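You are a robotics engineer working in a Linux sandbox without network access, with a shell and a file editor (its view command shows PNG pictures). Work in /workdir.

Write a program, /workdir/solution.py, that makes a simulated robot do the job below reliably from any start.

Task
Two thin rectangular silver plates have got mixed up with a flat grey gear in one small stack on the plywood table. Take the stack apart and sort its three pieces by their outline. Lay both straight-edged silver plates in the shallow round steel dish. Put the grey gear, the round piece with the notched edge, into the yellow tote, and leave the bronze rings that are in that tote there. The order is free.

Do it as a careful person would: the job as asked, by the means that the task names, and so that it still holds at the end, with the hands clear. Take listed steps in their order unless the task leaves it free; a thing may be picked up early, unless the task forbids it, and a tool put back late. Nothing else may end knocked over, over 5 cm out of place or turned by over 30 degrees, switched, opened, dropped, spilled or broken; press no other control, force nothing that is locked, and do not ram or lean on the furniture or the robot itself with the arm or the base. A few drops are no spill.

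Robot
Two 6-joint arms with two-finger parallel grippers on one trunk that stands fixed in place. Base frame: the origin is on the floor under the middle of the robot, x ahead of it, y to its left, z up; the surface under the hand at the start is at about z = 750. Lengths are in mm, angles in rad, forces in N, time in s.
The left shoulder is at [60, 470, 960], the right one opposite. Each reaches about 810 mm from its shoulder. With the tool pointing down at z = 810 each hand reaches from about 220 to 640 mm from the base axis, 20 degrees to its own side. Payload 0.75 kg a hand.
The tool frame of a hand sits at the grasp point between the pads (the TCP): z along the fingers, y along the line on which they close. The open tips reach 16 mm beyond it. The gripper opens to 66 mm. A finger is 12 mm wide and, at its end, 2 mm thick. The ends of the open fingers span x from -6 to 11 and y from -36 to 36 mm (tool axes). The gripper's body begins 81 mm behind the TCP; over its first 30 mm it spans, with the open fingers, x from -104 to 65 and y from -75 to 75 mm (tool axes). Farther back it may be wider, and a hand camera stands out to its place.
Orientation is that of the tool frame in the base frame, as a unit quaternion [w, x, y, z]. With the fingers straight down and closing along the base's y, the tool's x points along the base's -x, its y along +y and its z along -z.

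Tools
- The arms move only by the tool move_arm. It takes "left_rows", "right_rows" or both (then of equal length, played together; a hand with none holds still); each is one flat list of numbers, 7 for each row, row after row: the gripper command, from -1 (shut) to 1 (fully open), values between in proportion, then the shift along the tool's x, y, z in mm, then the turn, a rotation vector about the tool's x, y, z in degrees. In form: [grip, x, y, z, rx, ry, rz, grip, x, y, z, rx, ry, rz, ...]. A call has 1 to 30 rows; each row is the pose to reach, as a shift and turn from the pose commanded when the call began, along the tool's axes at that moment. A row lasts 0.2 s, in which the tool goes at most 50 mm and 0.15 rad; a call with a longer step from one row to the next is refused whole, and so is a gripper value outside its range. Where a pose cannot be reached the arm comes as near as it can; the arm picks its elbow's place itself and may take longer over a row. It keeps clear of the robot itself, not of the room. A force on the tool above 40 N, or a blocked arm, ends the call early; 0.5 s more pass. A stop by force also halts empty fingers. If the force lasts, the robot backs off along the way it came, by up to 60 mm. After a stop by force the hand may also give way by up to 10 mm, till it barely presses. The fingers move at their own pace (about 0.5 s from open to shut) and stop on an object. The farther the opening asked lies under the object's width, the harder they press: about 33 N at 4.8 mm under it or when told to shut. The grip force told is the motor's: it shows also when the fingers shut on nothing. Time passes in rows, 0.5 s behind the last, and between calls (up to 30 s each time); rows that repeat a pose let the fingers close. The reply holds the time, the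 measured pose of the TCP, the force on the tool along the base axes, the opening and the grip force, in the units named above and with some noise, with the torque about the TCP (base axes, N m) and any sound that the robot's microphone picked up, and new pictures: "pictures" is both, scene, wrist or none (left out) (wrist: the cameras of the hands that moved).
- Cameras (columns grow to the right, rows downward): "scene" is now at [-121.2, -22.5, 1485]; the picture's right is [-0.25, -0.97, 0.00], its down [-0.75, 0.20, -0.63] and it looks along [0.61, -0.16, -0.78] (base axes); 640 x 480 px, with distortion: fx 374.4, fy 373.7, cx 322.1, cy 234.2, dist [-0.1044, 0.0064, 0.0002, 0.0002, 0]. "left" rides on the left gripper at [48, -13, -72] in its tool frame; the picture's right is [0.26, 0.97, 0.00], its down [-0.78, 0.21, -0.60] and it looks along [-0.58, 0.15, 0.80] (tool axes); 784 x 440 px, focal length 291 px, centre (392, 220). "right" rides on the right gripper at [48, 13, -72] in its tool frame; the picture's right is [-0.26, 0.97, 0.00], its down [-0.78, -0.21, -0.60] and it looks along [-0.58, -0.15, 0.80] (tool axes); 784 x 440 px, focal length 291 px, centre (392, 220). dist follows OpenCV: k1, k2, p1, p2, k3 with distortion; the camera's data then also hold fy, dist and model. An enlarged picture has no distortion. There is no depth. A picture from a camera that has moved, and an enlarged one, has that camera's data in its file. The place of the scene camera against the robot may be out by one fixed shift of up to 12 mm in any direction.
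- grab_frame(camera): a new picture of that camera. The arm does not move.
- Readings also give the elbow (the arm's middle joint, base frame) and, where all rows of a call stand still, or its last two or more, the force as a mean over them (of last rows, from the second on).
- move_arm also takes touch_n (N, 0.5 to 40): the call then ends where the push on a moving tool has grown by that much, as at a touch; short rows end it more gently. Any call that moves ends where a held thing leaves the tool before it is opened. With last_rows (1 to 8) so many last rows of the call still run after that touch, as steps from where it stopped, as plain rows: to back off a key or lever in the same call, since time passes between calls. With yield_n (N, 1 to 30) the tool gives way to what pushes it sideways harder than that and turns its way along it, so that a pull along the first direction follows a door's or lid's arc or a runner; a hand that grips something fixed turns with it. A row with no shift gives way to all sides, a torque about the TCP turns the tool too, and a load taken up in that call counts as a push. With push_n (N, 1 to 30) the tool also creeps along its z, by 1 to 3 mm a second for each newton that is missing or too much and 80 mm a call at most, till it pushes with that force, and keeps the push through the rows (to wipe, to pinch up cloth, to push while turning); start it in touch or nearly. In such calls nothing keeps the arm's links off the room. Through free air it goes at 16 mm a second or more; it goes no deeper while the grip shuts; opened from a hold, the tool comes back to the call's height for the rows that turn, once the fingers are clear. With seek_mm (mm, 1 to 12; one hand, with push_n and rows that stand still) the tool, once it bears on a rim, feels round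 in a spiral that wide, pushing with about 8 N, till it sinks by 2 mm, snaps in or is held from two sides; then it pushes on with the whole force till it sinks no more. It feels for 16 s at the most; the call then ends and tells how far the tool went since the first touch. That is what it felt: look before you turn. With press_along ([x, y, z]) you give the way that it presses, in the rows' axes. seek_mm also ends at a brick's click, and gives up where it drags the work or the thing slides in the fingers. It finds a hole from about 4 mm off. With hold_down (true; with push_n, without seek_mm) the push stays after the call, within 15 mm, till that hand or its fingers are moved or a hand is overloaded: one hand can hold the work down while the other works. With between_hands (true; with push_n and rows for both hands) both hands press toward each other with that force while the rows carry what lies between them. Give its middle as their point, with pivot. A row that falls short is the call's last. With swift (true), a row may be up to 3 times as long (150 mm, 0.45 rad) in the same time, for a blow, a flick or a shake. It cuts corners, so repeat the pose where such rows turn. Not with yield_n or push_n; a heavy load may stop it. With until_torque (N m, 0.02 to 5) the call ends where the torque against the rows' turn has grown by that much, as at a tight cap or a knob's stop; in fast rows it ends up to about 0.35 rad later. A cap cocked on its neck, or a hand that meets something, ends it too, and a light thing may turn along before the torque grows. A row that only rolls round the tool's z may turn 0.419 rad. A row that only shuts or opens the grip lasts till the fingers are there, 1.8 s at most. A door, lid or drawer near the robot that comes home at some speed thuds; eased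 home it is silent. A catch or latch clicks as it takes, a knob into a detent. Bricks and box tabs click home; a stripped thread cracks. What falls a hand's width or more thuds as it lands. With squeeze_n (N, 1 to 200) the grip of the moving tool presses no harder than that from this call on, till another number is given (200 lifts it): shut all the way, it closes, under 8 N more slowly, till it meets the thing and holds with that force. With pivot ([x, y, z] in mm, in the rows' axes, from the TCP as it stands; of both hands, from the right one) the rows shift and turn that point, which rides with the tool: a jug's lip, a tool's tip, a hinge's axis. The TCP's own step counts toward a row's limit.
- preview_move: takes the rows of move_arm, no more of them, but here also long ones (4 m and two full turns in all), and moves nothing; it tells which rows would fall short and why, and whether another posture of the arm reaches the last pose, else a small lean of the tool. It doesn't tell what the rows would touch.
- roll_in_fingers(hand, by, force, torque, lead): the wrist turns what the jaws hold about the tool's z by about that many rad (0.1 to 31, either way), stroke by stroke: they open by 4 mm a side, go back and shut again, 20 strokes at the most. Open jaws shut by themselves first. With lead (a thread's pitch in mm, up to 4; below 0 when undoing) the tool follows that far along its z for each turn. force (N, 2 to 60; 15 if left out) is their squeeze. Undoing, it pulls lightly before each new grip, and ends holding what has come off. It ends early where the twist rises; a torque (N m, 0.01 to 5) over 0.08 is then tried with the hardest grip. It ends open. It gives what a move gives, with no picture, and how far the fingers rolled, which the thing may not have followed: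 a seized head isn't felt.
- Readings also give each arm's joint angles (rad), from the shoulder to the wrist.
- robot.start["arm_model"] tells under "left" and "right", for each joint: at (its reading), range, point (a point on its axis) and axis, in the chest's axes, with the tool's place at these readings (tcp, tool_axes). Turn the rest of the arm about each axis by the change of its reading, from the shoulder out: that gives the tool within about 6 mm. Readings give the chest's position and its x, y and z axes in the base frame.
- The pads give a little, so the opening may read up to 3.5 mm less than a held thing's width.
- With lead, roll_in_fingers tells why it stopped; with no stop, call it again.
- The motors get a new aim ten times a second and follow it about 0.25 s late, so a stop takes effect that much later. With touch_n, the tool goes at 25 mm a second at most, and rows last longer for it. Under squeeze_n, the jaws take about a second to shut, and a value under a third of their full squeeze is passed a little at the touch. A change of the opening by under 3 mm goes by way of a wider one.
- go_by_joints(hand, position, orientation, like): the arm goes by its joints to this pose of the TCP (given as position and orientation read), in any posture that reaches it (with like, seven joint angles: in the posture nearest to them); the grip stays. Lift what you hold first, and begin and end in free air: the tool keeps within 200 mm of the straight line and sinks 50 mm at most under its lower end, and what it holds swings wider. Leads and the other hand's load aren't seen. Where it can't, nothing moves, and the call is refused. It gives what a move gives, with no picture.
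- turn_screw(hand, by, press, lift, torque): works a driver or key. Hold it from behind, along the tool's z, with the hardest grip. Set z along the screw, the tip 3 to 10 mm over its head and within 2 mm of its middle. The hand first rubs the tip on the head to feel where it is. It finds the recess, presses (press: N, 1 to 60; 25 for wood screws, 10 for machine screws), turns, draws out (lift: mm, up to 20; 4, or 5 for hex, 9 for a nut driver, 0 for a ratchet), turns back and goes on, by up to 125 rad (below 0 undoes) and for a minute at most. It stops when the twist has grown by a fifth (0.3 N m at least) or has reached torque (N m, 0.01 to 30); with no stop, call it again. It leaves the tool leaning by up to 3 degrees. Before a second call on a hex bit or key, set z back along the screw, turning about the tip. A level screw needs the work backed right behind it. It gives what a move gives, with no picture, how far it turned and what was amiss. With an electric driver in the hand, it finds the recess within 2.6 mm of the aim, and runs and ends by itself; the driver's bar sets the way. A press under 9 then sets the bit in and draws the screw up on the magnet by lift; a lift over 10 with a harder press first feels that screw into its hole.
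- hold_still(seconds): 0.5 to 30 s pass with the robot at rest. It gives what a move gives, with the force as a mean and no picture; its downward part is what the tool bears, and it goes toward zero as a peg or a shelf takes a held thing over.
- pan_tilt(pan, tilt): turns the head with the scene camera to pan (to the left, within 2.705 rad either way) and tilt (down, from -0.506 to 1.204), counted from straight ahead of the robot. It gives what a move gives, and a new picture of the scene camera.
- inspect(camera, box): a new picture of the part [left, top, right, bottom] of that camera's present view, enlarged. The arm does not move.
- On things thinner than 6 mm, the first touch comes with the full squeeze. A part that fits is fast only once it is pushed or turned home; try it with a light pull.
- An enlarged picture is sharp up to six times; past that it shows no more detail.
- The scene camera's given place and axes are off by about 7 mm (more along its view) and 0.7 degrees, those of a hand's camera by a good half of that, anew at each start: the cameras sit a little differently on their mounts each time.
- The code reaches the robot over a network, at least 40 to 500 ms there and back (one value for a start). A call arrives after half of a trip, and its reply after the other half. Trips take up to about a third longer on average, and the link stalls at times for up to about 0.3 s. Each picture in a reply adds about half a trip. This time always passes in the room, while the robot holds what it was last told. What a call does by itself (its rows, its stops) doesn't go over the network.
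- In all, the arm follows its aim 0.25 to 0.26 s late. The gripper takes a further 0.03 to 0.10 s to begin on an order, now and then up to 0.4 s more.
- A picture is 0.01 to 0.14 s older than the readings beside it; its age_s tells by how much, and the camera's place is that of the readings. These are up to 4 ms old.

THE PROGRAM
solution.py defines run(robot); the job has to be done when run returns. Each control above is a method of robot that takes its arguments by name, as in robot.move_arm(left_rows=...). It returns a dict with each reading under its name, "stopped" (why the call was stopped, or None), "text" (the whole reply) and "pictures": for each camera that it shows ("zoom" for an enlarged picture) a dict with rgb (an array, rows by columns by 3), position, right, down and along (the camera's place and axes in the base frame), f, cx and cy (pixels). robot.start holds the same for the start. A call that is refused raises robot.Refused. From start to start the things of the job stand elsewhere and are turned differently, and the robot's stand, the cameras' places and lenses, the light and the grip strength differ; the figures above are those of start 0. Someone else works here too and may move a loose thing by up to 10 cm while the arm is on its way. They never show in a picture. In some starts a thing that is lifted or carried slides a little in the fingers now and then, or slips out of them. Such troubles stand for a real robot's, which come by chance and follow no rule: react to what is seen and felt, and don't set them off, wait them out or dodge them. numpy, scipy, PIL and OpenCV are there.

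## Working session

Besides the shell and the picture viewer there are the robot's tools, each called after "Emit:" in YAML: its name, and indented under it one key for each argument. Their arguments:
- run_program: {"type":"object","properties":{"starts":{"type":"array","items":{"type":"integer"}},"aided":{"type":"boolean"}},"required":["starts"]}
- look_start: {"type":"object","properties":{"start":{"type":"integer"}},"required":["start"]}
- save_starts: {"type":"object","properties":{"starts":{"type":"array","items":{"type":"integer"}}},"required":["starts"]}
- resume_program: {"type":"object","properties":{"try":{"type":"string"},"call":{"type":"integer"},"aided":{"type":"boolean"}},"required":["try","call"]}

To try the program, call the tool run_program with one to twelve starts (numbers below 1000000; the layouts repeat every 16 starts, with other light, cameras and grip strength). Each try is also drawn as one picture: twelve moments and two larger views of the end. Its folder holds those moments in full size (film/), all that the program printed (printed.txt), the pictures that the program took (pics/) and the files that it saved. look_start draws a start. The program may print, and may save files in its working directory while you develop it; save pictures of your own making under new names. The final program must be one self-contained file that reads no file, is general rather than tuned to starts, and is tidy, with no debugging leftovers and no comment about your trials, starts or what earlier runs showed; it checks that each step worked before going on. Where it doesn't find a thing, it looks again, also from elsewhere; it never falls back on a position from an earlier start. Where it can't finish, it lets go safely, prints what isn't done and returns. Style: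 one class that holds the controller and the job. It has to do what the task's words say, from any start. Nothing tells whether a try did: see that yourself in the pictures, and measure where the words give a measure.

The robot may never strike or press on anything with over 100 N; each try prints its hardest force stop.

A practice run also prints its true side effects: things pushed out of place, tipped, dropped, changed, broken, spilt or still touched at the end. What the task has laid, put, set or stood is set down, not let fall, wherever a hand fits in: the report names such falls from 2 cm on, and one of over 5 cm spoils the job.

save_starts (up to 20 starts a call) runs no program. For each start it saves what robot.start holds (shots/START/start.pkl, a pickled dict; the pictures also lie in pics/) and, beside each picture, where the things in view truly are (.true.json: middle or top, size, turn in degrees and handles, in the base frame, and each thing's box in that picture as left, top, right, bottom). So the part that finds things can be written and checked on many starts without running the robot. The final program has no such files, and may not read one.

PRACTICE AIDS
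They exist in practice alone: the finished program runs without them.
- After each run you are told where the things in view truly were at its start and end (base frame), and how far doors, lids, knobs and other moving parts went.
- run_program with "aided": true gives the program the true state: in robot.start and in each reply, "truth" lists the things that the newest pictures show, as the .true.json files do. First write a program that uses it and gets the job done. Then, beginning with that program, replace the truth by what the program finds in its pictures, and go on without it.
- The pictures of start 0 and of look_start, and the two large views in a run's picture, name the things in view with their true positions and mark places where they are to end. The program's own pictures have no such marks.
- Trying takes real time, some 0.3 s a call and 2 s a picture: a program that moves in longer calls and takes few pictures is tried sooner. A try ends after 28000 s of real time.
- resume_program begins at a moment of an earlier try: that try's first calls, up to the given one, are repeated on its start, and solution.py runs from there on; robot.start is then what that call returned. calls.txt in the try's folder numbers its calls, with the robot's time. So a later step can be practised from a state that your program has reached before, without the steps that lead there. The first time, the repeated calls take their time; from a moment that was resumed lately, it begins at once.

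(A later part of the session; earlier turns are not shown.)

```bash
cd /workdir; cat src/c_vis.py
```

```text
# ---- pictures

def project(view, points):
    c = (np.asarray(points, float) - view["eye"]) @ view["axes"].T
    return c[..., :2] / np.maximum(c[..., 2:], 1e-3) * view["f"] + view["centre"]


def at_height(view, points, z):
    """Where the camera's rays through the points reach the height z."""
    rays = points - view["eye"]
    return view["eye"] + rays * (z - view["eye"][2]) / rays[..., 2:]


def pixels_per_mm(view, point):
    return view["f"] / max((point - view["eye"]) @ view["axes"][2], 10)


def sample(image, pixels):
    return ndi.map_coordinates(image, [pixels[..., 1], pixels[..., 0]], order=1, cval=np.nan)


def seen(view, name, points, blur=0.0):
    """One of the view's maps at these points, blurred by so many mm; NaN where they are hidden."""
    sigma = blur * pixels_per_mm(view, points.reshape(-1, 3).mean(0))
    image = cv2.GaussianBlur(view[name], (0, 0), sigma) if sigma > 0.5 else view[name]
    return sample(np.where(view["hidden"], np.nan, image), project(view, points))


def add_colours(view, wood):
    """Adds maps that compare each pixel with the plywood, so that light and colour cast do not matter."""
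    rgb = cv2.GaussianBlur(view["rgb"].astype(np.float32), (0, 0), 0.8)
    warm = (rgb[..., 0] + rgb[..., 1]) / 2
    ratio = (rgb[..., 2] + 1) / (warm + 1)
    low, high = (0.45, 0.84) if wood is None else (wood - 0.07, wood + 0.07)
    woody = (ratio > low) & (ratio < high) & (warm > 45) & (rgb[..., 0] > 0.92 * rgb[..., 1])
    if woody.mean() > 0.1:
        wood = float(np.median(ratio[woody]))
    level = np.median(warm[woody]) if woody.mean() > 0.05 else max(np.percentile(warm, 70), 45)
    usual = wood or 0.65
    view.update(wood=wood, blue=ratio / usual, light=warm / level, grey=(rgb[..., 2] - usual * warm) / level)
    dark = (view["light"] < 0.33) & (view["blue"] > 0.75)
    parts, _ = ndi.label(ndi.binary_opening(dark, iterations=4))
    border = np.concatenate([parts[5], parts[-6], parts[:, 5], parts[:, -6]])
    view["hidden"] = ndi.binary_dilation(np.isin(parts, border[border > 0]), iterations=4)
    return view


def hide(view, points):
    """The view without what lies behind the hull of these points."""
    mask = view["hidden"].astype(np.uint8)
    hull = cv2.convexHull(np.rint(project(view, points)).astype(np.int32))
    return {**view, "hidden": cv2.fillConvexPoly(mask, hull, 1) > 0}


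def peaks(score, least, spacing, most):
    """Indices of the highest local maxima of a map."""
    found = np.argwhere((score == ndi.maximum_filter(score, int(spacing))) & (score > least))
    return sorted(map(tuple, found), key=lambda at: -score[at])[:most]


def band(inner, outer, step, sector=None):
    """A kernel that takes the mean over an annulus, or over its part toward a direction."""
    offsets = level_grid([0, 0, 0], outer, step)
    radius = apart(offsets, 0)
    kernel = (radius >= inner) & (radius <= outer)
    if sector is not None:
        kernel &= offsets @ sector > 0.9 * radius
    return kernel / kernel.sum()


def hole_scores(plan, hole, inner, outer, step):
    """For each point, how much darker it is than the darkest part of a ring round it, as a share."""
    known = np.isfinite(plan)
    plan = np.where(known, plan, 0).astype(np.float32)
    ring = np.min([cv2.filter2D(plan, -1, band(inner, outer, step, way)) for way in circle(8)], 0)
    middle = cv2.filter2D(np.where(known, plan, 3).astype(np.float32), -1, band(0, hole, step))
    return np.clip((ring - middle) / (np.abs(ring) + 0.1), 0, 1)


def off_line(a, b, points):
    d = unit(b - a)
    return (points - a) @ [d[1], -d[0]]


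def falling_edges(image, a, b, outward, reach, keep):
    """Straight edges near the line a-b at which the image falls: (strength, points), best first."""
    t = np.linspace(0.06, 0.94, 30)
    along = unit(b - a)
    normal = np.array([along[1], -along[0]])
    normal *= np.sign(normal @ outward)
    s = np.arange(-reach - 3, reach + 3.1, 0.5)
    grid = (a + t[:, None] * (b - a))[:, None] + s[:, None] * normal
    profile = np.mean([sample(image, grid + w * along) for w in (-1, 0, 1)], 0)
    fall = np.zeros_like(profile)
    fall[:, 2:-2] = np.nan_to_num(profile[:, :-4] - profile[:, 4:])
    skew = np.ceil(min(reach, 0.12 * np.linalg.norm(b - a)))
    shear = np.rint(2 * np.arange(-skew, skew + 1)[:, None] * (t - 0.5)).astype(int)
    index = np.clip(np.arange(len(s)) + shear[:, :, None], 0, len(s) - 1)
    rows = np.arange(len(t))
    score = (np.sign(fall) * np.sqrt(np.abs(fall)))[rows[:, None], index].mean(1)
    best = score.max(0)
    edges = []
    for peak, in peaks(best, max(0.35 * best.max(), 1e-3), 9, keep):
        window = np.clip(index[score[:, peak].argmax(), :, peak, None] + np.arange(-3, 4), 1, len(s) - 2)
        at = window[rows, fall[rows[:, None], window].argmax(1)]
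        y0, y1, y2 = (fall[rows, at + k] for k in (-1, 0, 1))
        good = (y0 > 0) & (y2 > 0) & (y1 >= y0) & (y1 >= y2) & (y1 > 0.3 * np.percentile(y1, 80))
        if good.sum() >= 5:
            fine = 0.25 * (y0 - y2) / np.minimum(y0 - 2 * y1 + y2, -1e-9)
            edges.append((best[peak], (grid[rows, at] + fine[:, None] * normal)[good]))
    return edges


def fit_mount(view, opening):
    """How far a hand camera (view, in the tool frame) sits off its given place; None if unclear."""
    edges, normals = [], []
    for side in (-1, 1):
        near, far = np.array([6.2, side * opening / 2, 16]), np.array([-3.5, side * opening / 2, 16])
        outer = near + [0, side * 1.6, 0]
        for a, b in ((outer, outer + [1.8, side * 2.9, -8]), (near, far), (far, far + [-1.5, 0, -8])):
            edges.append(np.array([a, b]))
            a, b, inside = project(view, [a, b, near - [3.2, 0, 8]])
            normals.append(unit(b - a)[::-1] * [1, -1] * -np.sign(off_line(a, b, inside)))
    bright = cv2.GaussianBlur(view["rgb"].max(2).astype(np.float32), (0, 0), 0.8) + 10
    t = np.linspace(0.1, 0.9, 6)[:, None]
    step = np.repeat(normals, len(t), 0) * view["f"] / 130
    shifts = np.array(list(itertools.product(np.arange(-11, 11.1, 0.8), repeat=3)))
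    pixels = project(view, np.concatenate([a + t * (b - a) for a, b in edges]) - shifts[:, None])
    soft = cv2.GaussianBlur(np.log(bright), (0, 0), view["f"] / 290)
    contrast = np.nan_to_num(sample(soft, pixels + step) - sample(soft, pixels - step))
    shift = shifts[np.minimum(contrast, 0.8).mean(1).argmax()]

    def misfit(x, found):
        return np.concatenate([off_line(*project(view, edge - x), f[0][1]) for edge, f in zip(edges, found)])

    for reach in (view["f"] / 90, 3):
        found = [falling_edges(-bright, *project(view, edge - shift), n, reach, 1) for edge, n in zip(edges, normals)]
        if not all(found):
            return None
        fit = least_squares(misfit, shift, args=(found,), loss="soft_l1", f_scale=0.5)
        shift = fit.x
    return shift if np.median(np.abs(fit.fun)) < 1.5 else None


# ---- finding the pieces

def search_plates(view, middle, half):
    """Places near middle that have a plate's four straight edges, best first."""
    step = 0.8
    grid = level_grid(middle, half + 42, step)
    slopes = np.nan_to_num(np.gradient(seen(view, "grey", grid, 0.3), step)).astype(np.float32)
    size = grid.shape[:2]
    centre = ((size[0] - 1) / 2,) * 2
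    best, best_yaw = np.zeros(size, np.float32), np.zeros(size)
    for yaw in np.arange(0, np.pi, np.pi / 60):
        warp = cv2.getRotationMatrix2D(centre, -np.degrees(yaw), 1)
        sides = []
        for axis in (0, 1):
            way = spin(yaw)[:2, axis].astype(np.float32)
            rise = cv2.warpAffine(np.tanh(np.tensordot(way, slopes, 1) / 0.02), warp, size)
            rise = ndi.uniform_filter1d(rise, int(0.9 * PLATE_FACE[1 - axis] / step), 1 - axis)
            for sign in (1, -1):
                strongest = ndi.maximum_filter1d(-sign * rise, 7 - 2 * axis, axis)
                sides.append(np.roll(strongest, -sign * round(PLATE_FACE[axis] / 2 / step), axis))
        score = (np.mean(sides, 0) + np.min(sides, 0)) / 2
        score = cv2.warpAffine(score, warp, size, flags=cv2.INTER_LINEAR | cv2.WARP_INVERSE_MAP)
        best_yaw[score > best] = yaw
        best = np.maximum(best, score)
    best = ndi.gaussian_filter(best, 1) * (apart(grid, middle) <= half)
    return [thing("plate", grid[at], best_yaw[at], score=float(best[at])) for at in peaks(best, 0.3, 12 / step, 4)]


def fit_plate(view, guess, reach):
    """A plate's upper face in space, from its edges; the score is the share of them that fits."""
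    image = np.where(view["hidden"], np.nan, view["grey"])
    x = np.r_[guess.top, guess.yaw, np.cross(UP, guess.up)[:2]]
    scale = pixels_per_mm(view, guess.top)
    steps = np.diag([0.1, 0.1, 0.1, 1e-3, 1e-3, 1e-3])

    def corners(x):
        return project(view, x[:3] + (CORNERS * PLATE_FACE) @ (turn([x[4], x[5], 0]) @ spin(x[3])).T)

    def misfit(x, edges):
        c = corners(x)
        return np.concatenate([off_line(c[i], c[(i + 1) % 4], e) / scale for i, e in enumerate(edges)] + [x[4:] * 0.6])

    def ends(points):
        mid = points.mean(0)
        d = np.linalg.svd(points - mid)[2][0]
        return mid + np.outer([-1, 1], d) * np.std((points - mid) @ d)

    for pixels, keep in ((reach * scale, 3), (max(0.7 * scale, 2), 1)):
        c = corners(x)
        found = [falling_edges(image, c[i], c[(i + 1) % 4], c[i] + c[(i + 1) % 4] - 2 * c.mean(0), pixels, keep)
                 for i in range(4)]
        if not all(found):
            return None
        choices = []
        for edges in itertools.product(*[[(s / f[0][0], p, ends(p)) for s, p in f] for f in found]):
            y, short = x.copy(), [e[2] for e in edges]
            for _ in range(3):
                r = misfit(y, short)
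                jacobian = np.array([misfit(y + d, short) - r for d in steps]).T
                y -= np.linalg.lstsq(jacobian, r, rcond=None)[0] @ steps
            cost = np.linalg.norm(misfit(y, short)) - 0.25 * sum(e[0] for e in edges)
            choices.append((cost, y, [e[1] for e in edges]))
        _, x, edges = min(choices, key=lambda choice: choice[0])
        fit = least_squares(misfit, x, args=(edges,), loss="soft_l1", f_scale=0.1, x_scale=np.diag(steps))
        x = fit.x
    share = np.sum(np.abs(fit.fun[:-2]) < max(0.15, 0.5 / scale)) / 120
    return thing("plate", x[:3], x[3], turn([x[4], x[5], 0]) @ UP, share)


def search_gears(view, middle, half):
    """Places near middle that have a dark bore in a grey disc, best first."""
    grid = level_grid(middle, half + 18, 1.0)
    score = hole_scores(seen(view, "grey", grid, 0.4), 4, 8, 16, 1.0) * (apart(grid, middle) <= half)
    return [thing("gear", grid[at]) for at in peaks(score, 0.08, 15, 3)]


def fit_gear(view, guess):
    """The gear's upper face in space, with the share of its outline that is notched; None if it is no gear."""
    x = np.r_[guess.top, np.cross(UP, guess.up)[:2]]
    ways = circle(152)
    run = np.arange(0, 10, 0.1)

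    def first_edges(x, ways, start, sign):
        """Where rays that begin on the gear's face first leave it."""
        axes = turn([x[3], x[4], 0])
        rays = x[:3] + (ways[:, None] * (start + sign * run[:, None])) @ axes.T
        profile = np.log(np.maximum(seen(view, "grey", rays, 0.15), 0) + 0.1)
        change = np.abs(np.gradient(ndi.uniform_filter1d(profile, 3, mode="nearest"), 0.1, axis=1))
        change = np.nan_to_num(change) * np.isfinite(np.cumsum(profile, 1))
        edge = (change == ndi.maximum_filter1d(change, 7)) & (change > np.maximum(0.1, 0.25 * change.max(1)[:, None]))
        return np.where(edge.any(1)[:, None], rays[np.arange(len(ways)), edge.argmax(1)], np.nan)

    def radii(x, points):
        axes = turn([x[3], x[4], 0])
        eye = {"eye": (view["eye"] - x[:3]) @ axes}
        return apart(at_height(eye, (points - x[:3]) @ axes, 0), 0)

    def misfit(x, rim, bore):
        r = radii(x, rim)
        off = np.r_[r - GEAR_RADII[(r > GEAR_RADII.mean()).astype(int)], radii(x, bore) - GEAR_BORE]
        return np.r_[np.nan_to_num(off), x[3:] * 2]

    for tolerance in (1.0, 0.3):
        rim, bore = first_edges(x, ways, 16.5, 1), first_edges(x, circle(30), 10, -1)
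        x = least_squares(misfit, x, args=(rim, bore), loss="cauchy", f_scale=tolerance,
                          x_scale=[1, 1, 1, 0.02, 0.02]).x
    r = np.nan_to_num(radii(x, rim))
    outline = 1.0 * (np.abs(r - GEAR_RADII[1]) < 0.8) - 1.0 * (np.abs(r - GEAR_RADII[0]) < 0.8)
    notched = min(2 * np.abs(np.fft.rfft(outline))[12:30].max() / len(ways), 1)
    return thing("gear", x[:3], 0.0, turn([x[3], x[4], 0]) @ UP, notched) if notched > 0.35 else None


def find_pieces(view, middle, half):
    """The plates and the gear that the picture shows near middle, the most fully seen first."""
    fits = [fit_gear(view, guess) for guess in search_gears(view, middle, half)]
    fits += [fit_plate(view, guess, 5) for guess in search_plates(view, middle, half)]
    pieces = []
    for fit in sorted(filter(None, fits), key=lambda fit: -fit.score):
        twin = any(p.kind == fit.kind and apart(at_height(view, fit.top, p.top[2]), p.top) < 16 for p in pieces)
        if not twin and fit.score > (0.55 if fit.kind == "plate" else 0.35) and fit.up[2] > 0.7:
            pieces.append(fit)
    return pieces


# ---- finding the containers

def silhouette(view, container, points):
    """How far the camera's rays through the points pass outside the container's colour."""
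    depths = (0, 16, 32, 48) if container.kind == "tote" else (0,)
    return np.min([outside(container, at_height(view, points, container.top[2] - d)) + 0.08 * d for d in depths], 0)


def fit_container(view, guess, half):
    """The dish or tote within half of the guess; the score is the share of it that was seen. None if absent."""
    step = 2.5
    grid = level_grid(guess.top, half + 150, step)
    blue = np.nan_to_num(seen(view, "blue", grid, 0.8), nan=-1)
    if guess.kind == "tote":
        vote = np.clip((0.76 - blue) / 0.12, -1, 1) * (blue >= 0)
        vote[ndi.binary_fill_holes(vote > 0) & (vote < 0)] = 0
        yaws, full = np.radians(np.arange(-90, 90, 6)), 30000
    else:
        vote = np.clip((blue - 1.13) / 0.1, -1, 1) * (blue >= 0)
        beside_wood = ndi.distance_transform_edt(~ndi.binary_opening(vote < -0.5)) * step < 15
        vote *= (vote < 0) | beside_wood
        yaws, full = [0.0], 6000
    vote *= step ** 2 / full
    offsets, away = level_grid([0, 0, 0], 130, step), apart(grid, guess.top)
    scores = np.array([
        cv2.filter2D(vote, -1, 1.0 * (outside(thing(guess.kind, [0, 0, 0], guess.yaw + yaw), offsets) < 0),
                     borderType=cv2.BORDER_CONSTANT) - 0.02 * abs(yaw) - 0.02 * away / half - (away > half)
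        for yaw in yaws])
    k, *at = np.unravel_index(scores.argmax(), scores.shape)
    start = np.r_[grid[tuple(at)], guess.yaw + yaws[k]]
    near = (vote != 0) & (apart(grid, start[:3]) < 170)
    points, votes = grid[near], vote[near]

    def covered(x):
        return votes @ (0.5 - 0.5 * np.tanh(silhouette(view, thing(guess.kind, x[:3], x[3]), points) / 1.5))

    def cost(x):
        return 0.002 * ((x[2] - guess.top[2]) / 6) ** 2 + 0.002 * (x[3] - start[3]) ** 2 - covered(x)

    simplex = np.vstack([start, start + np.diag([6, 6, 3, 0.06])])
    x = minimize(cost, start, method="Nelder-Mead", options=dict(initial_simplex=simplex, xatol=0.1, fatol=1e-4)).x
    return thing(guess.kind, x[:3], x[3], score=covered(x)) if covered(x) > 0.15 else None


def find_rings(view, tote):
    grid = level_grid(tote.top - UP * (SHAPES["tote"][3] - HOLLOWS["tote"][2] - SHAPES["ring"][3]), 125, 1.0)
    score = hole_scores(seen(view, "light", grid, 0.5), 5, 8.5, 12, 1.0)
    bronze = ndi.uniform_filter(1.0 * (seen(view, "blue", grid) < 1.1), 21) > 0.6
    score = ndi.gaussian_filter(score, 1) * bronze * (outside(tote, grid) < -15)
    return [thing("ring", grid[at], score=float(score[at])) for at in peaks(score, 0.25, 31, 12)]


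def table_area(view, grid):
    """Which points of a level grid lie on the plywood top, and which of these are bare."""
    bare = np.abs(seen(view, "blue", grid, 1.0) - 0.97) < 0.17
    parts, _ = ndi.label(ndi.binary_opening(bare, iterations=2))
    sizes = np.bincount(parts.ravel(), minlength=2)[1:]
    area = np.zeros(bare.shape, np.uint8)
    if sizes.max() > 0:
        cells = np.argwhere(np.isin(parts, 1 + np.flatnonzero(sizes > 0.15 * sizes.max())))
        cv2.fillConvexPoly(area, cv2.convexHull(cells[:, ::-1].astype(np.int32)), 1)
    return ndi.binary_erosion(area, iterations=2), bare
```

```bash
cd /workdir; sed -n '/^class Arm/,$p' dev/core.py; cat dev/rec.py; cat dev/lib.py
```

```text
class Arm:
    def __init__(self, robot):
        self.robot = robot
        self.state = dict(robot.start)
        self.model, self.command, self.grip, self.lag, self.droop, self.camera = {}, {}, {}, {}, {}, {}
        self.wood = {}
        chest = np.array(self.state["chest position"])
        for hand in HANDS:
            m = self.state["arm_model"][hand]
            self.model[hand] = dict(
                at=np.array(m["at"])[JOINTS], range=np.array(m["range"])[JOINTS],
                point=np.array(m["point"])[JOINTS] + chest, axis=unit(np.array(m["axis"])[JOINTS]),
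                tcp=np.array(m["tcp"]) + chest, tool=turn(turn_of(np.array(m["tool_axes"]).T)))
            self.command[hand] = position, axes = self.read_pose(hand)
            self.grip[hand] = 1.0
            self.lag[hand] = np.array([[-3.5, 4, 0, -4, -8, -4], [2.5, 45, 22, 4, 8, 4]]) / 1000
            self.droop[hand] = np.eye(3)
            picture = self.state["pictures"][hand]
            self.camera[hand] = dict(eye=(picture["position"] - position) @ axes, shift=np.zeros(3),
                                     axes=np.array([picture[k] for k in ("right", "down", "along")]) @ axes)

    # ---- kinematics

    def read_pose(self, hand):
        w, x, y, z = self.state[hand + "_orientation"]
        return np.array(self.state[hand + "_position"], float), Rotation.from_quat([x, y, z, w]).as_matrix()

    def forward(self, hand, q):
        m = self.model[hand]
        rotation, shift, axes, points = np.eye(3), np.zeros(3), [], []
        for axis, point, angle in zip(m["axis"], m["point"], q - m["at"]):
            axes.append(rotation @ axis)
            points.append(rotation @ point + shift)
            joint = turn(axis * angle)
            rotation, shift = rotation @ joint, shift + rotation @ (point - joint @ point)
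        tcp = rotation @ m["tcp"] + shift
        return tcp, rotation @ m["tool"], np.hstack([np.cross(axes, tcp - np.array(points)), axes]).T

    def inverse(self, hand, position, axes, q):
        q = np.array(q, float)
        for _ in range(40):
            p, a, jacobian = self.forward(hand, q)
            error = np.r_[position - p, turn_of(axes @ a.T)]
            if np.abs(error * [1, 1, 1, 500, 500, 500]).max() < 0.03:
                return q
            step = np.linalg.lstsq(jacobian, error, rcond=None)[0]
            q += step / max(1, np.abs(step).max() / 0.3)
        return None

    def joints(self, hand):
        return self.inverse(hand, *self.read_pose(hand), np.array(self.state[hand + "_joint angles"])[JOINTS])

    def heading(self, hand, point):
        d = point - self.model[hand]["point"][1]
        return spin(np.arctan2(d[1], d[0]))

    def tilt(self, hand, point):
        """The turn from the hand's read to its true orientation; it swings round with the arm."""
        heading = self.heading(hand, point)
        return heading @ self.droop[hand] @ heading.T

    def pose(self, hand):
        """The point between the fingertips, and the hand's true axes."""
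        position, axes = self.read_pose(hand)
        tip = position + axes @ TIP
        return tip, self.tilt(hand, tip) @ axes

    def level(self, hand, up):
        """Corrects the hand's tilt, given where its camera sees the vertical."""
        tip, _ = self.pose(hand)
        heading = self.heading(hand, tip)
        self.droop[hand] = heading.T @ turn(np.cross(up, UP)) @ heading @ self.droop[hand]

    # ---- motion

    def note(self, reply):
        self.state.update(reply)
        return reply

    def send(self, hand, poses):
        steps, (p0, a0) = [], self.command[hand]
        for p, a in poses:
            w = turn_of(a0.T @ a)
            n = int(max(np.linalg.norm(p - p0) / 45, np.linalg.norm(w) / 0.14)) + 1
            steps += [(p0 + (p - p0) * i / n, a0 @ turn(w * i / n)) for i in range(1, n + 1)]
            p0, a0 = p, a
        for first in range(0, len(steps), 30):
            p0, a0 = self.command[hand]
            rows = [float(v) for p, a in steps[first:first + 30]
                    for v in (self.grip[hand], *((p - p0) @ a0), *np.degrees(turn_of(a0.T @ a)))]
            reply = self.note(self.robot.move_arm(**{hand + "_rows": rows}, pictures="none"))
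            if reply["stopped"]:
                self.command[hand] = self.read_pose(hand)
                raise Interrupted(reply["stopped"])
            self.command[hand] = steps[first:first + 30][-1]

    def move(self, hand, tip, axes=None, speed=25.0, learn=True):
        """Takes the fingertips along a straight line, leading each joint by its friction."""
        tip = np.array(tip, float)
        axes = self.tilt(hand, tip).T @ (self.pose(hand)[1] if axes is None else axes)
        p0, a0 = self.read_pose(hand)
        line, swing = tip - (p0 + a0 @ TIP), turn_of(axes @ a0.T)
        q0 = q = self.joints(hand)
        aim = self.inverse(hand, *self.command[hand], q)
        lag, way, poses = self.lag[hand], np.zeros(6), []
        n = int(max(np.linalg.norm(line) / speed, np.linalg.norm(swing) / 0.08)) + 3
        for u in (1 - np.cos(np.pi * np.arange(1, n + 1) / n)) / 2:
            a = turn(swing * u) @ a0
            goal = self.inverse(hand, p0 + a0 @ TIP + u * line - a @ TIP, a, q)
            if goal is None:
                raise Interrupted("out of reach")
            moving = np.abs(goal - q) > 0.001
            way, q = np.where(moving, np.sign(goal - q), way), np.where(moving, goal, q)
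            wanted = np.where(way == 0, aim, goal - np.where(way > 0, lag[0], lag[1]))
            jump = np.abs(wanted - aim - (goal - q0)).max() if not poses else 0
            poses += [self.forward(hand, aim + (wanted - aim) * k)[:2] for k in ((0.5, 0.8, 1) if jump > 0.012 else (1,))]
            aim = wanted
        self.send(hand, poses + poses[-1:])
        q = self.joints(hand)
        print('      way',way.astype(int),'e',((q-aim)*1000).round())
        if learn:
            news = np.clip(q - aim - np.where(way > 0, lag[0], lag[1]), -0.012, 0.012) * (way * (q - q0) > 0.003)
            lag += news * np.where(way > 0, [[0.7], [0.3]], [[0.3], [0.7]])
        return self.pose(hand)[0] - tip

    def park(self, hand):
        """Takes the hand out of the scene camera's view; this also tells the pose it is commanded to."""
        position = self.model[hand]["point"][1] * [1, 0.9, 1] + [190, 0, 90]
        self.note(self.robot.go_by_joints(hand=hand, position=position.tolist(), orientation=[0.0, 0.0, 1.0, 0.0]))
        self.command[hand] = position, DOWN

    def feel_down(self, hand, lowest, step=2.5):
        """Lowers the fingertips in small steps till they bear on something or reach the lowest height."""
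        z, stuck = self.pose(hand)[0][2], 0
        while z > lowest and stuck < 2:
            position, axes = self.command[hand]
            self.send(hand, [(position - UP * step * k, axes) for k in (0.5, 1)])
            before, z = z, self.pose(hand)[0][2]
            stuck = stuck + 1 if before - z < 0.3 * step else 0
            print('   feel',round(z,1),self.state[hand+'_contact_force'])
        return z

    def jaws(self, hand, opening, rows=3):
        self.grip[hand] = float(np.clip(2 * opening / OPEN - 1, -1, 1))
        self.send(hand, [self.command[hand]] * rows)
        return self.state[hand + "_opening"]

    # ---- cameras

    def picture(self, camera, box=None):
        if box is None:
            picture = self.robot.grab_frame(camera=camera)["pictures"][camera]
        else:
            picture = self.robot.inspect(camera=camera, box=[int(v) for v in box])["pictures"]["zoom"]
        view = dict(rgb=picture["rgb"], f=picture["f"], centre=np.array([picture["cx"], picture["cy"]]),
                    eye=np.array(picture["position"]), axes=np.array([picture[k] for k in ("right", "down", "along")]))
        if camera in HANDS:
            mount = self.camera[camera]
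            axes = turn(turn_of(view["axes"].T @ mount["axes"]))
            tip = view["eye"] + axes @ (TIP - mount["eye"])
            axes = self.tilt(camera, tip) @ axes
            view.update(tip=tip, tool=axes, axes=mount["axes"] @ axes.T,
                        eye=tip + axes @ (mount["eye"] + mount["shift"] - TIP))
        self.wood[camera] = add_colours(view, self.wood.get(camera))["wood"]
        return view

    def close_up(self, hand, points):
        """A picture of the hand camera, enlarged to these points."""
        tip, axes = self.pose(hand)
        mount, first = self.camera[hand], self.robot.start["pictures"][hand]
        pixels = project(dict(eye=tip + axes @ (mount["eye"] + mount["shift"] - TIP), axes=mount["axes"] @ axes.T,
                              f=first["f"], centre=[first["cx"], first["cy"]]), points)
        size = np.array(first["rgb"].shape[1::-1])
        low = np.clip(pixels.min(0), 0, size - 80)
        return self.picture(hand, [*low, *np.clip(pixels.max(0), low + 80, size)])

    def calibrate(self, hand):
        """Finds the hand camera's true place from where it sees the open fingertips."""
        mount = self.camera[hand]
        view = self.picture(hand, [225, 80, 560, 268])
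        found = fit_mount({**view, "eye": mount["eye"], "axes": mount["axes"]}, self.state[hand + "_opening"])
        if found is not None:
            mount["shift"] = found[0]
        return found


class Recorder:
    def __init__(s, robot):
        s.robot = robot; s.start = robot.start; s.Refused = robot.Refused; s.log = []
    def __getattr__(s, name):
        def call(**kw):
            r = getattr(s.robot, name)(**kw); s.log.append((name, kw, r)); return r
        return call
    def save(s, extra=None):
        import pickle
        pickle.dump((s.start, s.log, extra), open('log.pkl', 'wb'))


class Replay(Recorder):
    """Feeds the first n logged replies of an earlier try to the program, then goes on with the real robot."""
    def __init__(s, robot, run, n):
        import pickle
        s.robot = robot; s.Refused = robot.Refused; s.log = []
        s.start, old, _ = pickle.load(open(f'/workdir/runs/{run}/log.pkl', 'rb')); s.old = old[:n]
    def __getattr__(s, name):
        def call(**kw):
            if len(s.log) < len(s.old):
                e = s.old[len(s.log)]; assert e[0] == name, (len(s.log), e[0], name); r = e[2]
            else: r = getattr(s.robot, name)(**kw)
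            s.log.append((name, kw, r)); return r
        return call
import sys,pickle,glob,os,time,cv2,numpy as np
np.set_printoptions(precision=1,suppress=True,linewidth=220)
for f in sorted(glob.glob('/workdir/src/[a-d]_*.py')): exec(open(f).read())
def things(r):
    t=r.get('truth'); return (t['things'] if isinstance(t,dict) else t) or []
def views_of(runs,tags):
    for run in runs:
        st,log,views=pickle.load(open(f'/workdir/runs/{run}/log.pkl','rb')); wood={}
        for t,v,n in views:
            cam=log[n-1][1].get('camera'); use=any(t==x or (x.endswith('*') and t.startswith(x[:-1])) for x in tags)
            if use or cam not in wood: v=add_colours(dict(v),wood.get(cam)); wood[cam]=v['wood']
            if use: yield run,t,n,v,things(log[n-1][2])
OLD=['006_start0','006_start3','006_start9','007_start13','007_start5','007_start14','007_start4','007_start7','007_start11','007_start2']
def top_of(t): return np.r_[t['centre'][:2],t['foot_top_z'][1]]
```

```bash
cd /workdir; cat dev/collect.py; echo ------; cat dev/exp2.py; echo -----; cat dev/t8.py; echo; cat dev/t9.py; echo; cat dev/views2.py; sed -n '1,40p' dev/core.py | head -60
```

```text
def run(robot):
    np.set_printoptions(precision=1,suppress=True,linewidth=200)
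    robot=Recorder(robot); x=Arm(robot); views=[]
    T=robot.start['truth']; T=T['things'] if isinstance(T,dict) else T
    def keep(tag,v): views.append((tag,{k:v[k] for k in('rgb','f','centre','eye','axes','tip','tool') if k in v},len(robot.log))); return v
    def go(h,p,R=None,**kw):
        e=x.move(h,p,R,**kw); print(' go',h,x.state['time'],np.array(p),'err',e,'F',x.state[h+'_contact_force'],x.state[h+'_opening']); return e
    def park(h): go(h,x.pose(h)[0]*[1,1,0]+[0,0,max(900,x.pose(h)[0][2])]); x.park(h)
    def survey(tag):
        keep(tag,x.picture('scene',[130,130,510,345])); t=robot.log[-1][2]['truth']; return t['things'] if isinstance(t,dict) else t
    def find(T,n): return sorted([t for t in T if t['name']==n],key=lambda t:t['centre'][0])
    def lean(h,p):
        d=np.array(p)-x.model[h]['point'][1]; d[2]=0; r=np.linalg.norm(d); a=np.arcsin(max(0,r-585)/216)
        return turn(np.cross(d/r,UP)*a)
    try:
        for h in HANDS: x.park(h)
        x.note(robot.pan_tilt(pan=0.0,tilt=0.9))
        for n,(kind,top) in enumerate((('plate',772),('gear',767),('plate',755))):
            T=survey('survey'); c=np.array(find(T,'spur gear' if n<2 else 'lot plate')[0]['centre']); c[2]=top
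            if n==2: c=np.array(min(find(T,'lot plate'),key=lambda t:np.linalg.norm(np.array(t['centre'])-c0))['centre']); c[2]=top
            c0=c.copy()
            v=views[-1][1]; p=robot.start['pictures']['scene']; u=(project(v,c)-v['centre'])/v['f']*p['f']+[p['cx'],p['cy']]
            keep('scene_piece',x.picture('scene',[u[0]-54,u[1]-40,u[0]+54,u[1]+40]))
            if n==1:
                u=(project(v,find(T,'odd parts tote')[0]['centre'])-v['centre'])/v['f']*p['f']+[p['cx'],p['cy']]
                keep('scene_tote',x.picture('scene',[u[0]-80,u[1]-60,u[0]+80,u[1]+60]))
            h='left' if kind=='plate' else 'right'; yaw=0.0
            if kind=='gear':
                d=c-x.model[h]['point'][1]; R=lean(h,c)@spin(np.arctan2(d[1],d[0]))@DOWN
            else: R=DOWN
            go(h,c+[0,0,110],R,speed=35); go(h,c+[0,0,70],R); keep('hover',x.picture(h))
            if n<2: print('mount',x.calibrate(h))
            for k,above in enumerate((35,12,None)):
                v=keep(kind+str(k),x.close_up(h,c+CORNERS*(100 if k else 120)))
                f=fit_plate(v,c-[0,0,12*(kind=='gear')],yaw,reach=12 if k==0 else 4); print('fit',f and (f[0][:3],np.degrees(f[0][3:]),round(f[1],3),f[2]))
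                y=f[0] if f and f[1]<0.12 and np.abs(f[0][4:]).max()<0.14 else np.r_[c-[0,0,12*(kind=='gear')],yaw,0,0]
                up=turn([y[4],y[5],0])@UP; x.level(h,up); c=v['tip']+turn(np.cross(up,UP))@(y[:3]-v['tip'])+[0,0,0.3+12*(kind=='gear')]; yaw=y[3]
                if kind=='plate': R=spin(yaw)@DOWN
                print('  c',c,'droop',np.degrees(turn_of(x.droop[h])))
                if k==1: x.jaws(h,43 if kind=='plate' else 62)
                if above: go(h,c+[0,0,above],R,speed=8)
            go(h,c-[0,0,3 if kind=='plate' else 7],R,speed=5,learn=False); print('depth',c[2]-x.feel_down(h,c[2]-7.5))
            keep('down',x.picture(h))
            print('shut',x.jaws(h,0,5),x.state[h+'_grasp_force'])
            go(h,c+[0,0,25],R,speed=6); keep('lifted',x.picture(h))
            go(h,[c[0],c[1],830],R,speed=10)
            T=survey('carry'); g=find(T,'steel parts dish' if kind=='plate' else 'odd parts tote')[0]; p=np.array(g['centre'])
            if kind=='plate':
                p=p+[0,21 if n==0 else -21,0]; R=lean(h,p)@DOWN
            else:
                A=spin(np.radians(g['yaw'])); p=min((p+A[:,1]*s*29 for s in(-1,1)),key=lambda p:np.linalg.norm(p-x.model[h]['point'][1]))
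                d=p-x.model[h]['point'][1]; az=np.arctan2(d[1],d[0]); a=np.radians(g['yaw']); a+=np.round((az-a)/(np.pi/2))*np.pi/2; R=lean(h,p)@spin(a)@DOWN
            p[2]=830; go(h,p,R); keep('over_'+kind,x.picture(h)); survey('scene_over')
            p[2]=795; go(h,p,R,speed=8); keep('mid_'+kind,x.picture(h))
            p[2]=772; go(h,p,R,speed=6,learn=False); keep('low_'+kind,x.picture(h)); print('floor',x.feel_down(h,742,3)-(c[2]-top+750))
            x.jaws(h,42 if kind=='plate' else 55); keep('released',x.picture(h))
            p[2]=850; go(h,p,R,speed=12); x.jaws(h,66); keep('after_'+kind,x.picture(h))
            park(h)
        survey('end'); keep('end2',x.picture('scene',[200,150,440,300]))
        go('left',[330,150,1100],turn([0,np.radians(-35),0])@DOWN); keep('hand',x.picture('scene',[120,20,420,245]))
    except Interrupted as e:
        print('INTERRUPTED',e); keep('slip',x.picture(h)); x.jaws(h,66); p=x.pose(h)[0]; p[2]=860; go(h,p); keep('slip_up',x.picture(h)); park(h); survey('end'); keep('end2',x.picture('scene',[230,200,410,335]))
    finally: robot.save(views)
------
def run(robot):
    np.set_printoptions(precision=1,suppress=True,linewidth=200)
    robot=Recorder(robot); x=Arm(robot); views=[]; h='left'
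    T=robot.start['truth']; T=T['things'] if isinstance(T,dict) else T
    def keep(tag,v): views.append((tag,{k:v[k] for k in('rgb','f','centre','eye','axes','tip','tool') if k in v},len(robot.log))); return v
    def go(p,R=None,**kw):
        e=x.move(h,p,R,**kw); print(' go',h,x.state['time'],np.array(p),'err',e,'F',x.state[h+'_contact_force'],x.state[h+'_opening']); return e
    def look(tag):
        keep(tag,x.picture(h,[270,60,510,250])); t=robot.log[-1][2]['truth']; t=t['things'] if isinstance(t,dict) else t
        print(tag,[(q['centre'],q['tilt'],q['yaw']) for q in t if q['name'] in('lot plate','spur gear')])
    try:
        for k in HANDS: x.park(k)
        c=np.array([t for t in T if t['name']=='spur gear'][0]['centre']); c[2]=772; yaw=0; R=DOWN
        go(c+[0,0,100],R,speed=35); go(c+[0,0,70],R); print(x.calibrate(h))
        for k,above in enumerate((35,12,None)):
            v=x.close_up(h,c+CORNERS*(100 if k else 120)); y=fit_plate(v,c,yaw,reach=12 if k==0 else 4)[0]
            up=turn([y[4],y[5],0])@UP; x.level(h,up); c=v['tip']+turn(np.cross(up,UP))@(y[:3]-v['tip']); yaw=y[3]; R=spin(yaw)@DOWN
            if k==1: x.jaws(h,50)
            if above: go(c+spin(yaw)@[-24,0,above],R,speed=8)
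        g=c+spin(yaw)@[-24,0,0]
        go(g-[0,0,9],R,speed=5); look('down'); print(x.jaws(h,0,6)); look('shut')
        for z in (0,8,16,24,40,60):
            go(g+[0,0,z],R,speed=5); look('up')
        for z in (30,-8): go(g+[0,0,z],R,speed=5); look('dn')
    except Interrupted as e:
        print('INTERRUPTED',e); look('slip')
    x.jaws(h,66); go(c+[0,0,50],DOWN); go(c+[0,0,30],DOWN)
    q=x.joints(h); aim=x.inverse(h,*x.command[h],q)
    for j,steps in ((2,[4]*7+[-4]*14+[4]*9),(4,[4]*5+[-4]*10+[4]*8),(1,[-8]*8+[8]*9),(0,[2]*4+[-2]*8+[2]*4)):
        print('joint',j)
        for d in steps:
            aim[j]+=d/1000; x.send(h,[x.forward(h,aim)[:2]]*2); qq=x.joints(h); print(d,'dq',((qq-q)*1000).round(1),'e',((qq-aim)*1000).round(1)); q=qq
    for i in range(4):
        x.note(robot.hold_still(seconds=2)); qq=x.joints(h); print('hold dq',((qq-q)*1000).round(1),'e',((qq-aim)*1000).round(1)); q=qq
    robot.save(views)
-----
exec(open('/workdir/dev/lib.py').read())
for run,t,n,v,T in views_of(OLD,['survey','end','scene_tote']):
    out=[]; t0=time.time(); R=[]
    for kind,name,z in (('dish','steel parts dish',792),('tote','odd parts tote',800)):
        if t=='scene_tote' and kind=='dish': continue
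        q=[q for q in T if q['name']==name]
        f=fit_container(v,thing(kind,[450,0,z]),400)
        if f and q:
            q=q[0]; out.append((kind,str(at_height(v,f.top,z)-top_of(q))[:-5],round(f.top[2]-z),round((np.degrees(f.yaw)-q['yaw']+90)%180-90) if kind=='tote' else 0,round(float(f.score),2)))
            if kind=='tote':
                f.top=at_height(v,f.top,z); B=np.array([top_of(b) for b in T if b['name']=='bronze bush']); off=f.top-top_of(q)
                R=[(round(r.score,2),round(float(apart(B+off,r.top).min()),1)) for r in find_rings(v,f)]
        else: out.append((kind,f))
    print(run[4:],t,n,out,R,round(time.time()-t0,1))

exec(open('/workdir/dev/lib.py').read())
for run,t,n,v,T in views_of(OLD,['over_*','mid_*','low_*','after_*']):
    kind,name,z=('dish','steel parts dish',792) if 'plate' in t else ('tote','odd parts tote',800); pk=t.split('_')[1]
    q=[q for q in T if q['name']==name][0]; t0=time.time(); held=None
    if not t.startswith('after'):
        A=v['tool']; g=thing(pk,v['tip']-A[:,2]*(4 if pk=='plate' else 8),np.arctan2(A[1,0],A[0,0]),-A[:,2])
        held=fit_plate(v,g,3) if pk=='plate' else fit_gear(v,g)
        if held: 
            pts=held.top+np.vstack([rim_points(pk),rim_points(pk)*[1,1,0]])*1.08@axes_of(held).T; v=hide(v,pts)
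    f=fit_container(v,thing(kind,top_of(q)+[60,-50,0],np.radians(q['yaw'])),130); R=''
    P=[p for p in T if p['name'] in('lot plate','spur gear')]; ref=min((top_of(p) for p in P),key=lambda p:np.linalg.norm(p-v['tip']))
    off=held.top-ref if held else np.zeros(3)
    if f and kind=='tote':
        B=np.array([top_of(b) for b in T if b['name']=='bronze bush']); R=[(round(r.score,2),str((r.top-(B+off)[apart(B+off,r.top).argmin()])[:2])) for r in find_rings(v,f)]
    print(run[4:],t,n,'held',held and (str((held.top-v['tip'])@v['tool']),round(float(held.score),2)),f and (str(f.top-top_of(q)-off),round((np.degrees(f.yaw)-q['yaw']+90)%180-90) if kind=='tote' else 0,round(float(f.score),2)),R,round(time.time()-t0,1))

import sys,pickle,cv2,numpy as np
# views2.py cols scale crop(l,t,r,b|-) runs(comma) tags(comma)
cols,sc=int(sys.argv[1]),float(sys.argv[2]); crop=None if sys.argv[3]=='-' else [int(v) for v in sys.argv[3].split(',')]; tags=sys.argv[5].split(','); ims=[]
for run in sys.argv[4].split(','):
  st,log,views=pickle.load(open(f'/workdir/runs/{run}/log.pkl','rb'))
  for t,v,n in views:
    if not any(t==x or (x.endswith('*') and t.startswith(x[:-1])) for x in tags): continue
    i=v['rgb'][...,::-1]
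    if crop: i=i[crop[1]:crop[3],crop[0]:crop[2]]
    i=cv2.resize(np.ascontiguousarray(i),None,fx=sc,fy=sc,interpolation=cv2.INTER_AREA if sc<1 else cv2.INTER_CUBIC); cv2.putText(i,f'{run[4:]} {t} {n}',(4,14),0,0.5,(0,0,255),1); ims.append(i)
H=max(i.shape[0] for i in ims);W=max(i.shape[1] for i in ims)
M=np.zeros((H*((len(ims)+cols-1)//cols),W*cols,3),np.uint8)
for n,i in enumerate(ims): M[n//cols*H:n//cols*H+i.shape[0],n%cols*W:n%cols*W+i.shape[1]]=i
cv2.imwrite('/workdir/m0.png',M)
import itertools

import cv2
import numpy as np
from scipy import ndimage as ndi
from scipy.optimize import least_squares
from scipy.spatial.transform import Rotation

HANDS = ("left", "right")
JOINTS = [0, 1, 3, 4, 5, 6]
UP = np.array([0.0, 0.0, 1.0])
DOWN = np.diag([-1.0, 1.0, -1.0])
TIP = np.array([1.35, 0.0, 16.0])
OPEN = 66.0
TABLE = 750.0
CORNERS = np.array([[1, 1, 0], [-1, 1, 0], [-1, -1, 0], [1, -1, 0]]) / 2
PLATE_FACE = np.array([68.0, 34.6, 0.0])


def turn(vector):
    return cv2.Rodrigues(np.asarray(vector, float))[0]


def turn_of(matrix):
    return Rotation.from_matrix(matrix).as_rotvec()


def spin(angle):
    return turn([0.0, 0.0, angle])


def unit(v):
    return v / np.linalg.norm(v, axis=-1, keepdims=True)


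def project(view, points):
    c = (np.asarray(points, float) - view["eye"]) @ view["axes"].T
    return c[..., :2] / np.maximum(c[..., 2:], 1e-3) * view["f"] + view["centre"]
```

View /workdir/runs/007_start4/film.png

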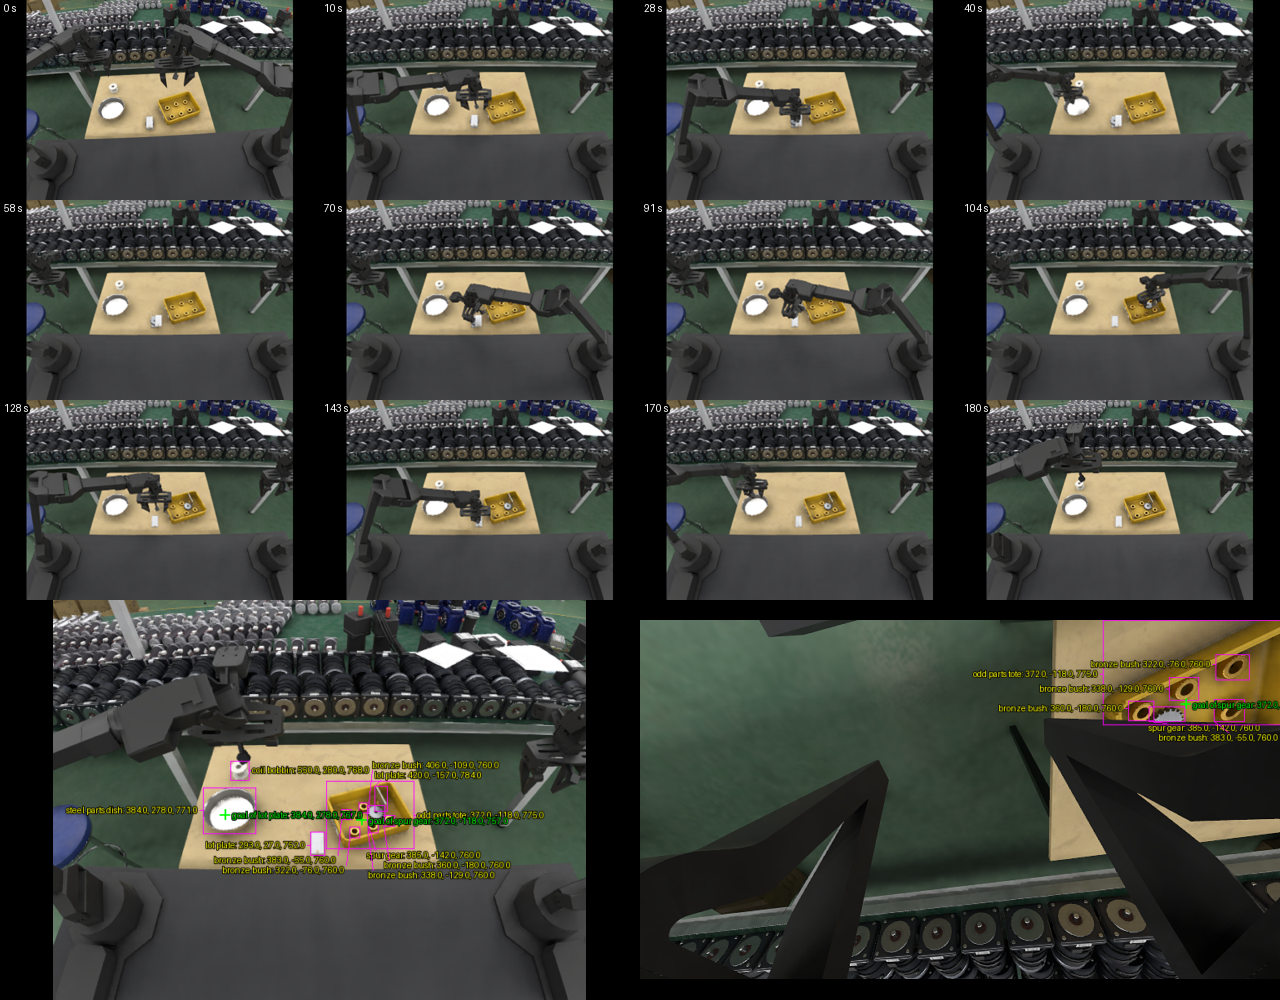

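```bash
cd /workdir; python3 dev/views2.py 4 0.5 - 007_start14,007_start7,007_start2,006_start9 end,end2,after_plate,after_gear; python3 - <<'E'
import pickle
st,log,views=pickle.load(open('/workdir/runs/007_start14/log.pkl','rb'))
print([(t,n,v['rgb'].shape) for t,v,n in views])
for t in (st['truth']['things'] if isinstance(st['truth'],dict) else st['truth']): print(t)
print(log[5][2]['text'])
print([k for k in log[5][2]])
E
```

```text
[('survey', 4, (480, 640, 3)), ('scene_piece', 5, (480, 640, 3)), ('hover', 8, (440, 784, 3)), ('plate0', 10, (440, 784, 3)), ('plate1', 12, (440, 784, 3)), ('plate2', 15, (440, 784, 3)), ('down', 20, (440, 784, 3)), ('lifted', 23, (440, 784, 3)), ('carry', 25, (480, 640, 3)), ('over_plate', 27, (440, 784, 3)), ('scene_over', 28, (480, 640, 3)), ('mid_plate', 30, (440, 784, 3)), ('low_plate', 32, (440, 784, 3)), ('released', 38, (440, 784, 3)), ('after_plate', 41, (440, 784, 3)), ('survey', 44, (480, 640, 3)), ('scene_piece', 45, (480, 640, 3)), ('scene_tote', 46, (480, 640, 3)), ('hover', 49, (440, 784, 3)), ('gear0', 51, (440, 784, 3)), ('gear1', 53, (440, 784, 3)), ('gear2', 56, (440, 784, 3)), ('down', 58, (440, 784, 3)), ('lifted', 61, (440, 784, 3)), ('carry', 63, (480, 640, 3)), ('over_gear', 65, (440, 784, 3)), ('scene_over', 66, (480, 640, 3)), ('mid_gear', 68, (440, 784, 3)), ('low_gear', 70, (440, 784, 3)), ('released', 79, (440, 784, 3)), ('after_gear', 82, (440, 784, 3)), ('survey', 85, (480, 640, 3)), ('scene_piece', 86, (480, 640, 3)), ('hover', 89, (440, 784, 3)), ('plate0', 90, (440, 784, 3)), ('plate1', 92, (440, 784, 3)), ('plate2', 95, (440, 784, 3)), ('down', 99, (440, 784, 3)), ('lifted', 102, (440, 784, 3)), ('carry', 104, (480, 640, 3)), ('over_plate', 106, (440, 784, 3)), ('scene_over', 107, (480, 640, 3)), ('mid_plate',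 109, (440, 784, 3)), ('low_plate', 111, (440, 784, 3)), ('released', 117, (440, 784, 3)), ('after_plate', 120, (440, 784, 3)), ('end', 123, (480, 640, 3)), ('end2', 124, (480, 640, 3)), ('hand', 126, (480, 640, 3))]
{'name': 'lot plate', 'centre': [290.0, 0.0, 769.0], 'size': [70.0, 36.0, 5.0], 'yaw': 0.0, 'tilt': 0, 'foot_top_z': [767.0, 772.0]}
{'name': 'steel parts dish', 'centre': [357.0, 205.0, 771.0], 'size': [150.0, 146.0, 42.0], 'yaw': -4.0, 'tilt': 0, 'foot_top_z': [750.0, 792.0]}
{'name': 'spur gear', 'centre': [290.0, 0.0, 761.0], 'size': [48.0, 48.0, 12.0], 'yaw': 0.0, 'tilt': 0, 'foot_top_z': [755.0, 767.0]}
{'name': 'odd parts tote', 'centre': [453.0, -145.0, 775.0], 'size': [150.0, 200.0, 50.0], 'yaw': -110.0, 'tilt': 0, 'foot_top_z': [750.0, 800.0]}
{'name': 'lot plate', 'centre': [290.0, 0.0, 752.0], 'size': [70.0, 36.0, 5.0], 'yaw': 0.0, 'tilt': 0, 'foot_top_z': [750.0, 755.0]}
{'name': 'bronze bush', 'centre': [409.0, -98.0, 760.0], 'size': [28.0, 28.0, 12.0], 'yaw': -90.0, 'tilt': 0, 'foot_top_z': [754.0, 766.0]}
{'name': 'bronze bush', 'centre': [389.0, -159.0, 760.0], 'size': [28.0, 28.0, 12.0], 'yaw': -123.0, 'tilt': 0, 'foot_top_z': [754.0, 766.0]}
{'name': 'bronze bush', 'centre': [465.0, -112.0, 760.0], 'size': [28.0, 28.0, 12.0], 'yaw': -133.0, 'tilt': 0, 'foot_top_z': [754.0, 766.0]}
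{'name': 'bronze bush', 'centre': [441.0, -178.0, 760.0], 'size': [28.0, 28.0, 12.0], 'yaw': -116.0, 'tilt': 0, 'foot_top_z': [754.0, 766.0]}
{'name': 'bronze bush', 'centre': [494.0, -193.0, 760.0], 'size': [28.0, 28.0, 12.0], 'yaw': -125.0, 'tilt': 0, 'foot_top_z': [754.0, 766.0]}
{'name': 'bronze bush', 'centre': [517.0, -136.0, 760.0], 'size': [28.0, 28.0, 12.0], 'yaw': -87.0, 'tilt': 0, 'foot_top_z': [754.0, 766.0]}
{'name': 'coil bobbin', 'centre': [550.0, 230.0, 768.0], 'size': [54.0, 54.0, 36.0], 'yaw': 0.0, 'tilt': 0, 'foot_top_z': [750.0, 786.0]}
time: 10.9
left_position: [292.2, -0.2, 900.9]
left_orientation: [0.0, 0.002, 1.0, 0.0]
left_contact_force: [-9.2, 22.2, -2.7]
left_wrist_torque: [-0.4, -0.09, -0.05]
left_opening: 66.2
left_grasp_force: 0.1
left_joint angles: [1.112, 0.658, 0.0, 1.115, 0.002, 1.368, 1.108]
left_elbow: [159.2, 260.4, 1160.7]
right_position: [251.9, -422.4, 1045.8]
right_orientation: [-0.008, 0.0, 1.0, -0.002]
right_contact_force: [7.3, 3.7, 0.7]
right_wrist_torque: [0.04, -0.29, -0.02]
right_opening: 65.8
right_grasp_force: 0.1
right_joint angles: [0.246, -0.525, 0.0, 2.11, -0.002, 1.574, 0.244]
right_elbow: [-36.7, -496.3, 1250.6]
left joints allow a turn about the tool's z of: [4.189, -1.92]
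chest position: [-0.0, 0.1, 960.0]
chest axes: [[1.0, 0.0, 0.0], [0.0, 1.0, 0.0], [0.0, 0.0, 1.0]]
head pan, tilt: [0.0, 0.901]
['stopped', 'text', 'time', 'left_position', 'left_orientation', 'left_contact_force', 'left_wrist_torque', 'left_opening', 'left_grasp_force', 'left_joint angles', 'left_elbow', 'right_position', 'right_orientation', 'right_contact_force', 'right_wrist_torque', 'right_opening', 'right_grasp_force', 'right_joint angles', 'right_elbow', "left joints allow a turn about the tool's z of", 'chest position', 'chest axes', 'head pan, tilt', 'truth', 'pictures']
```

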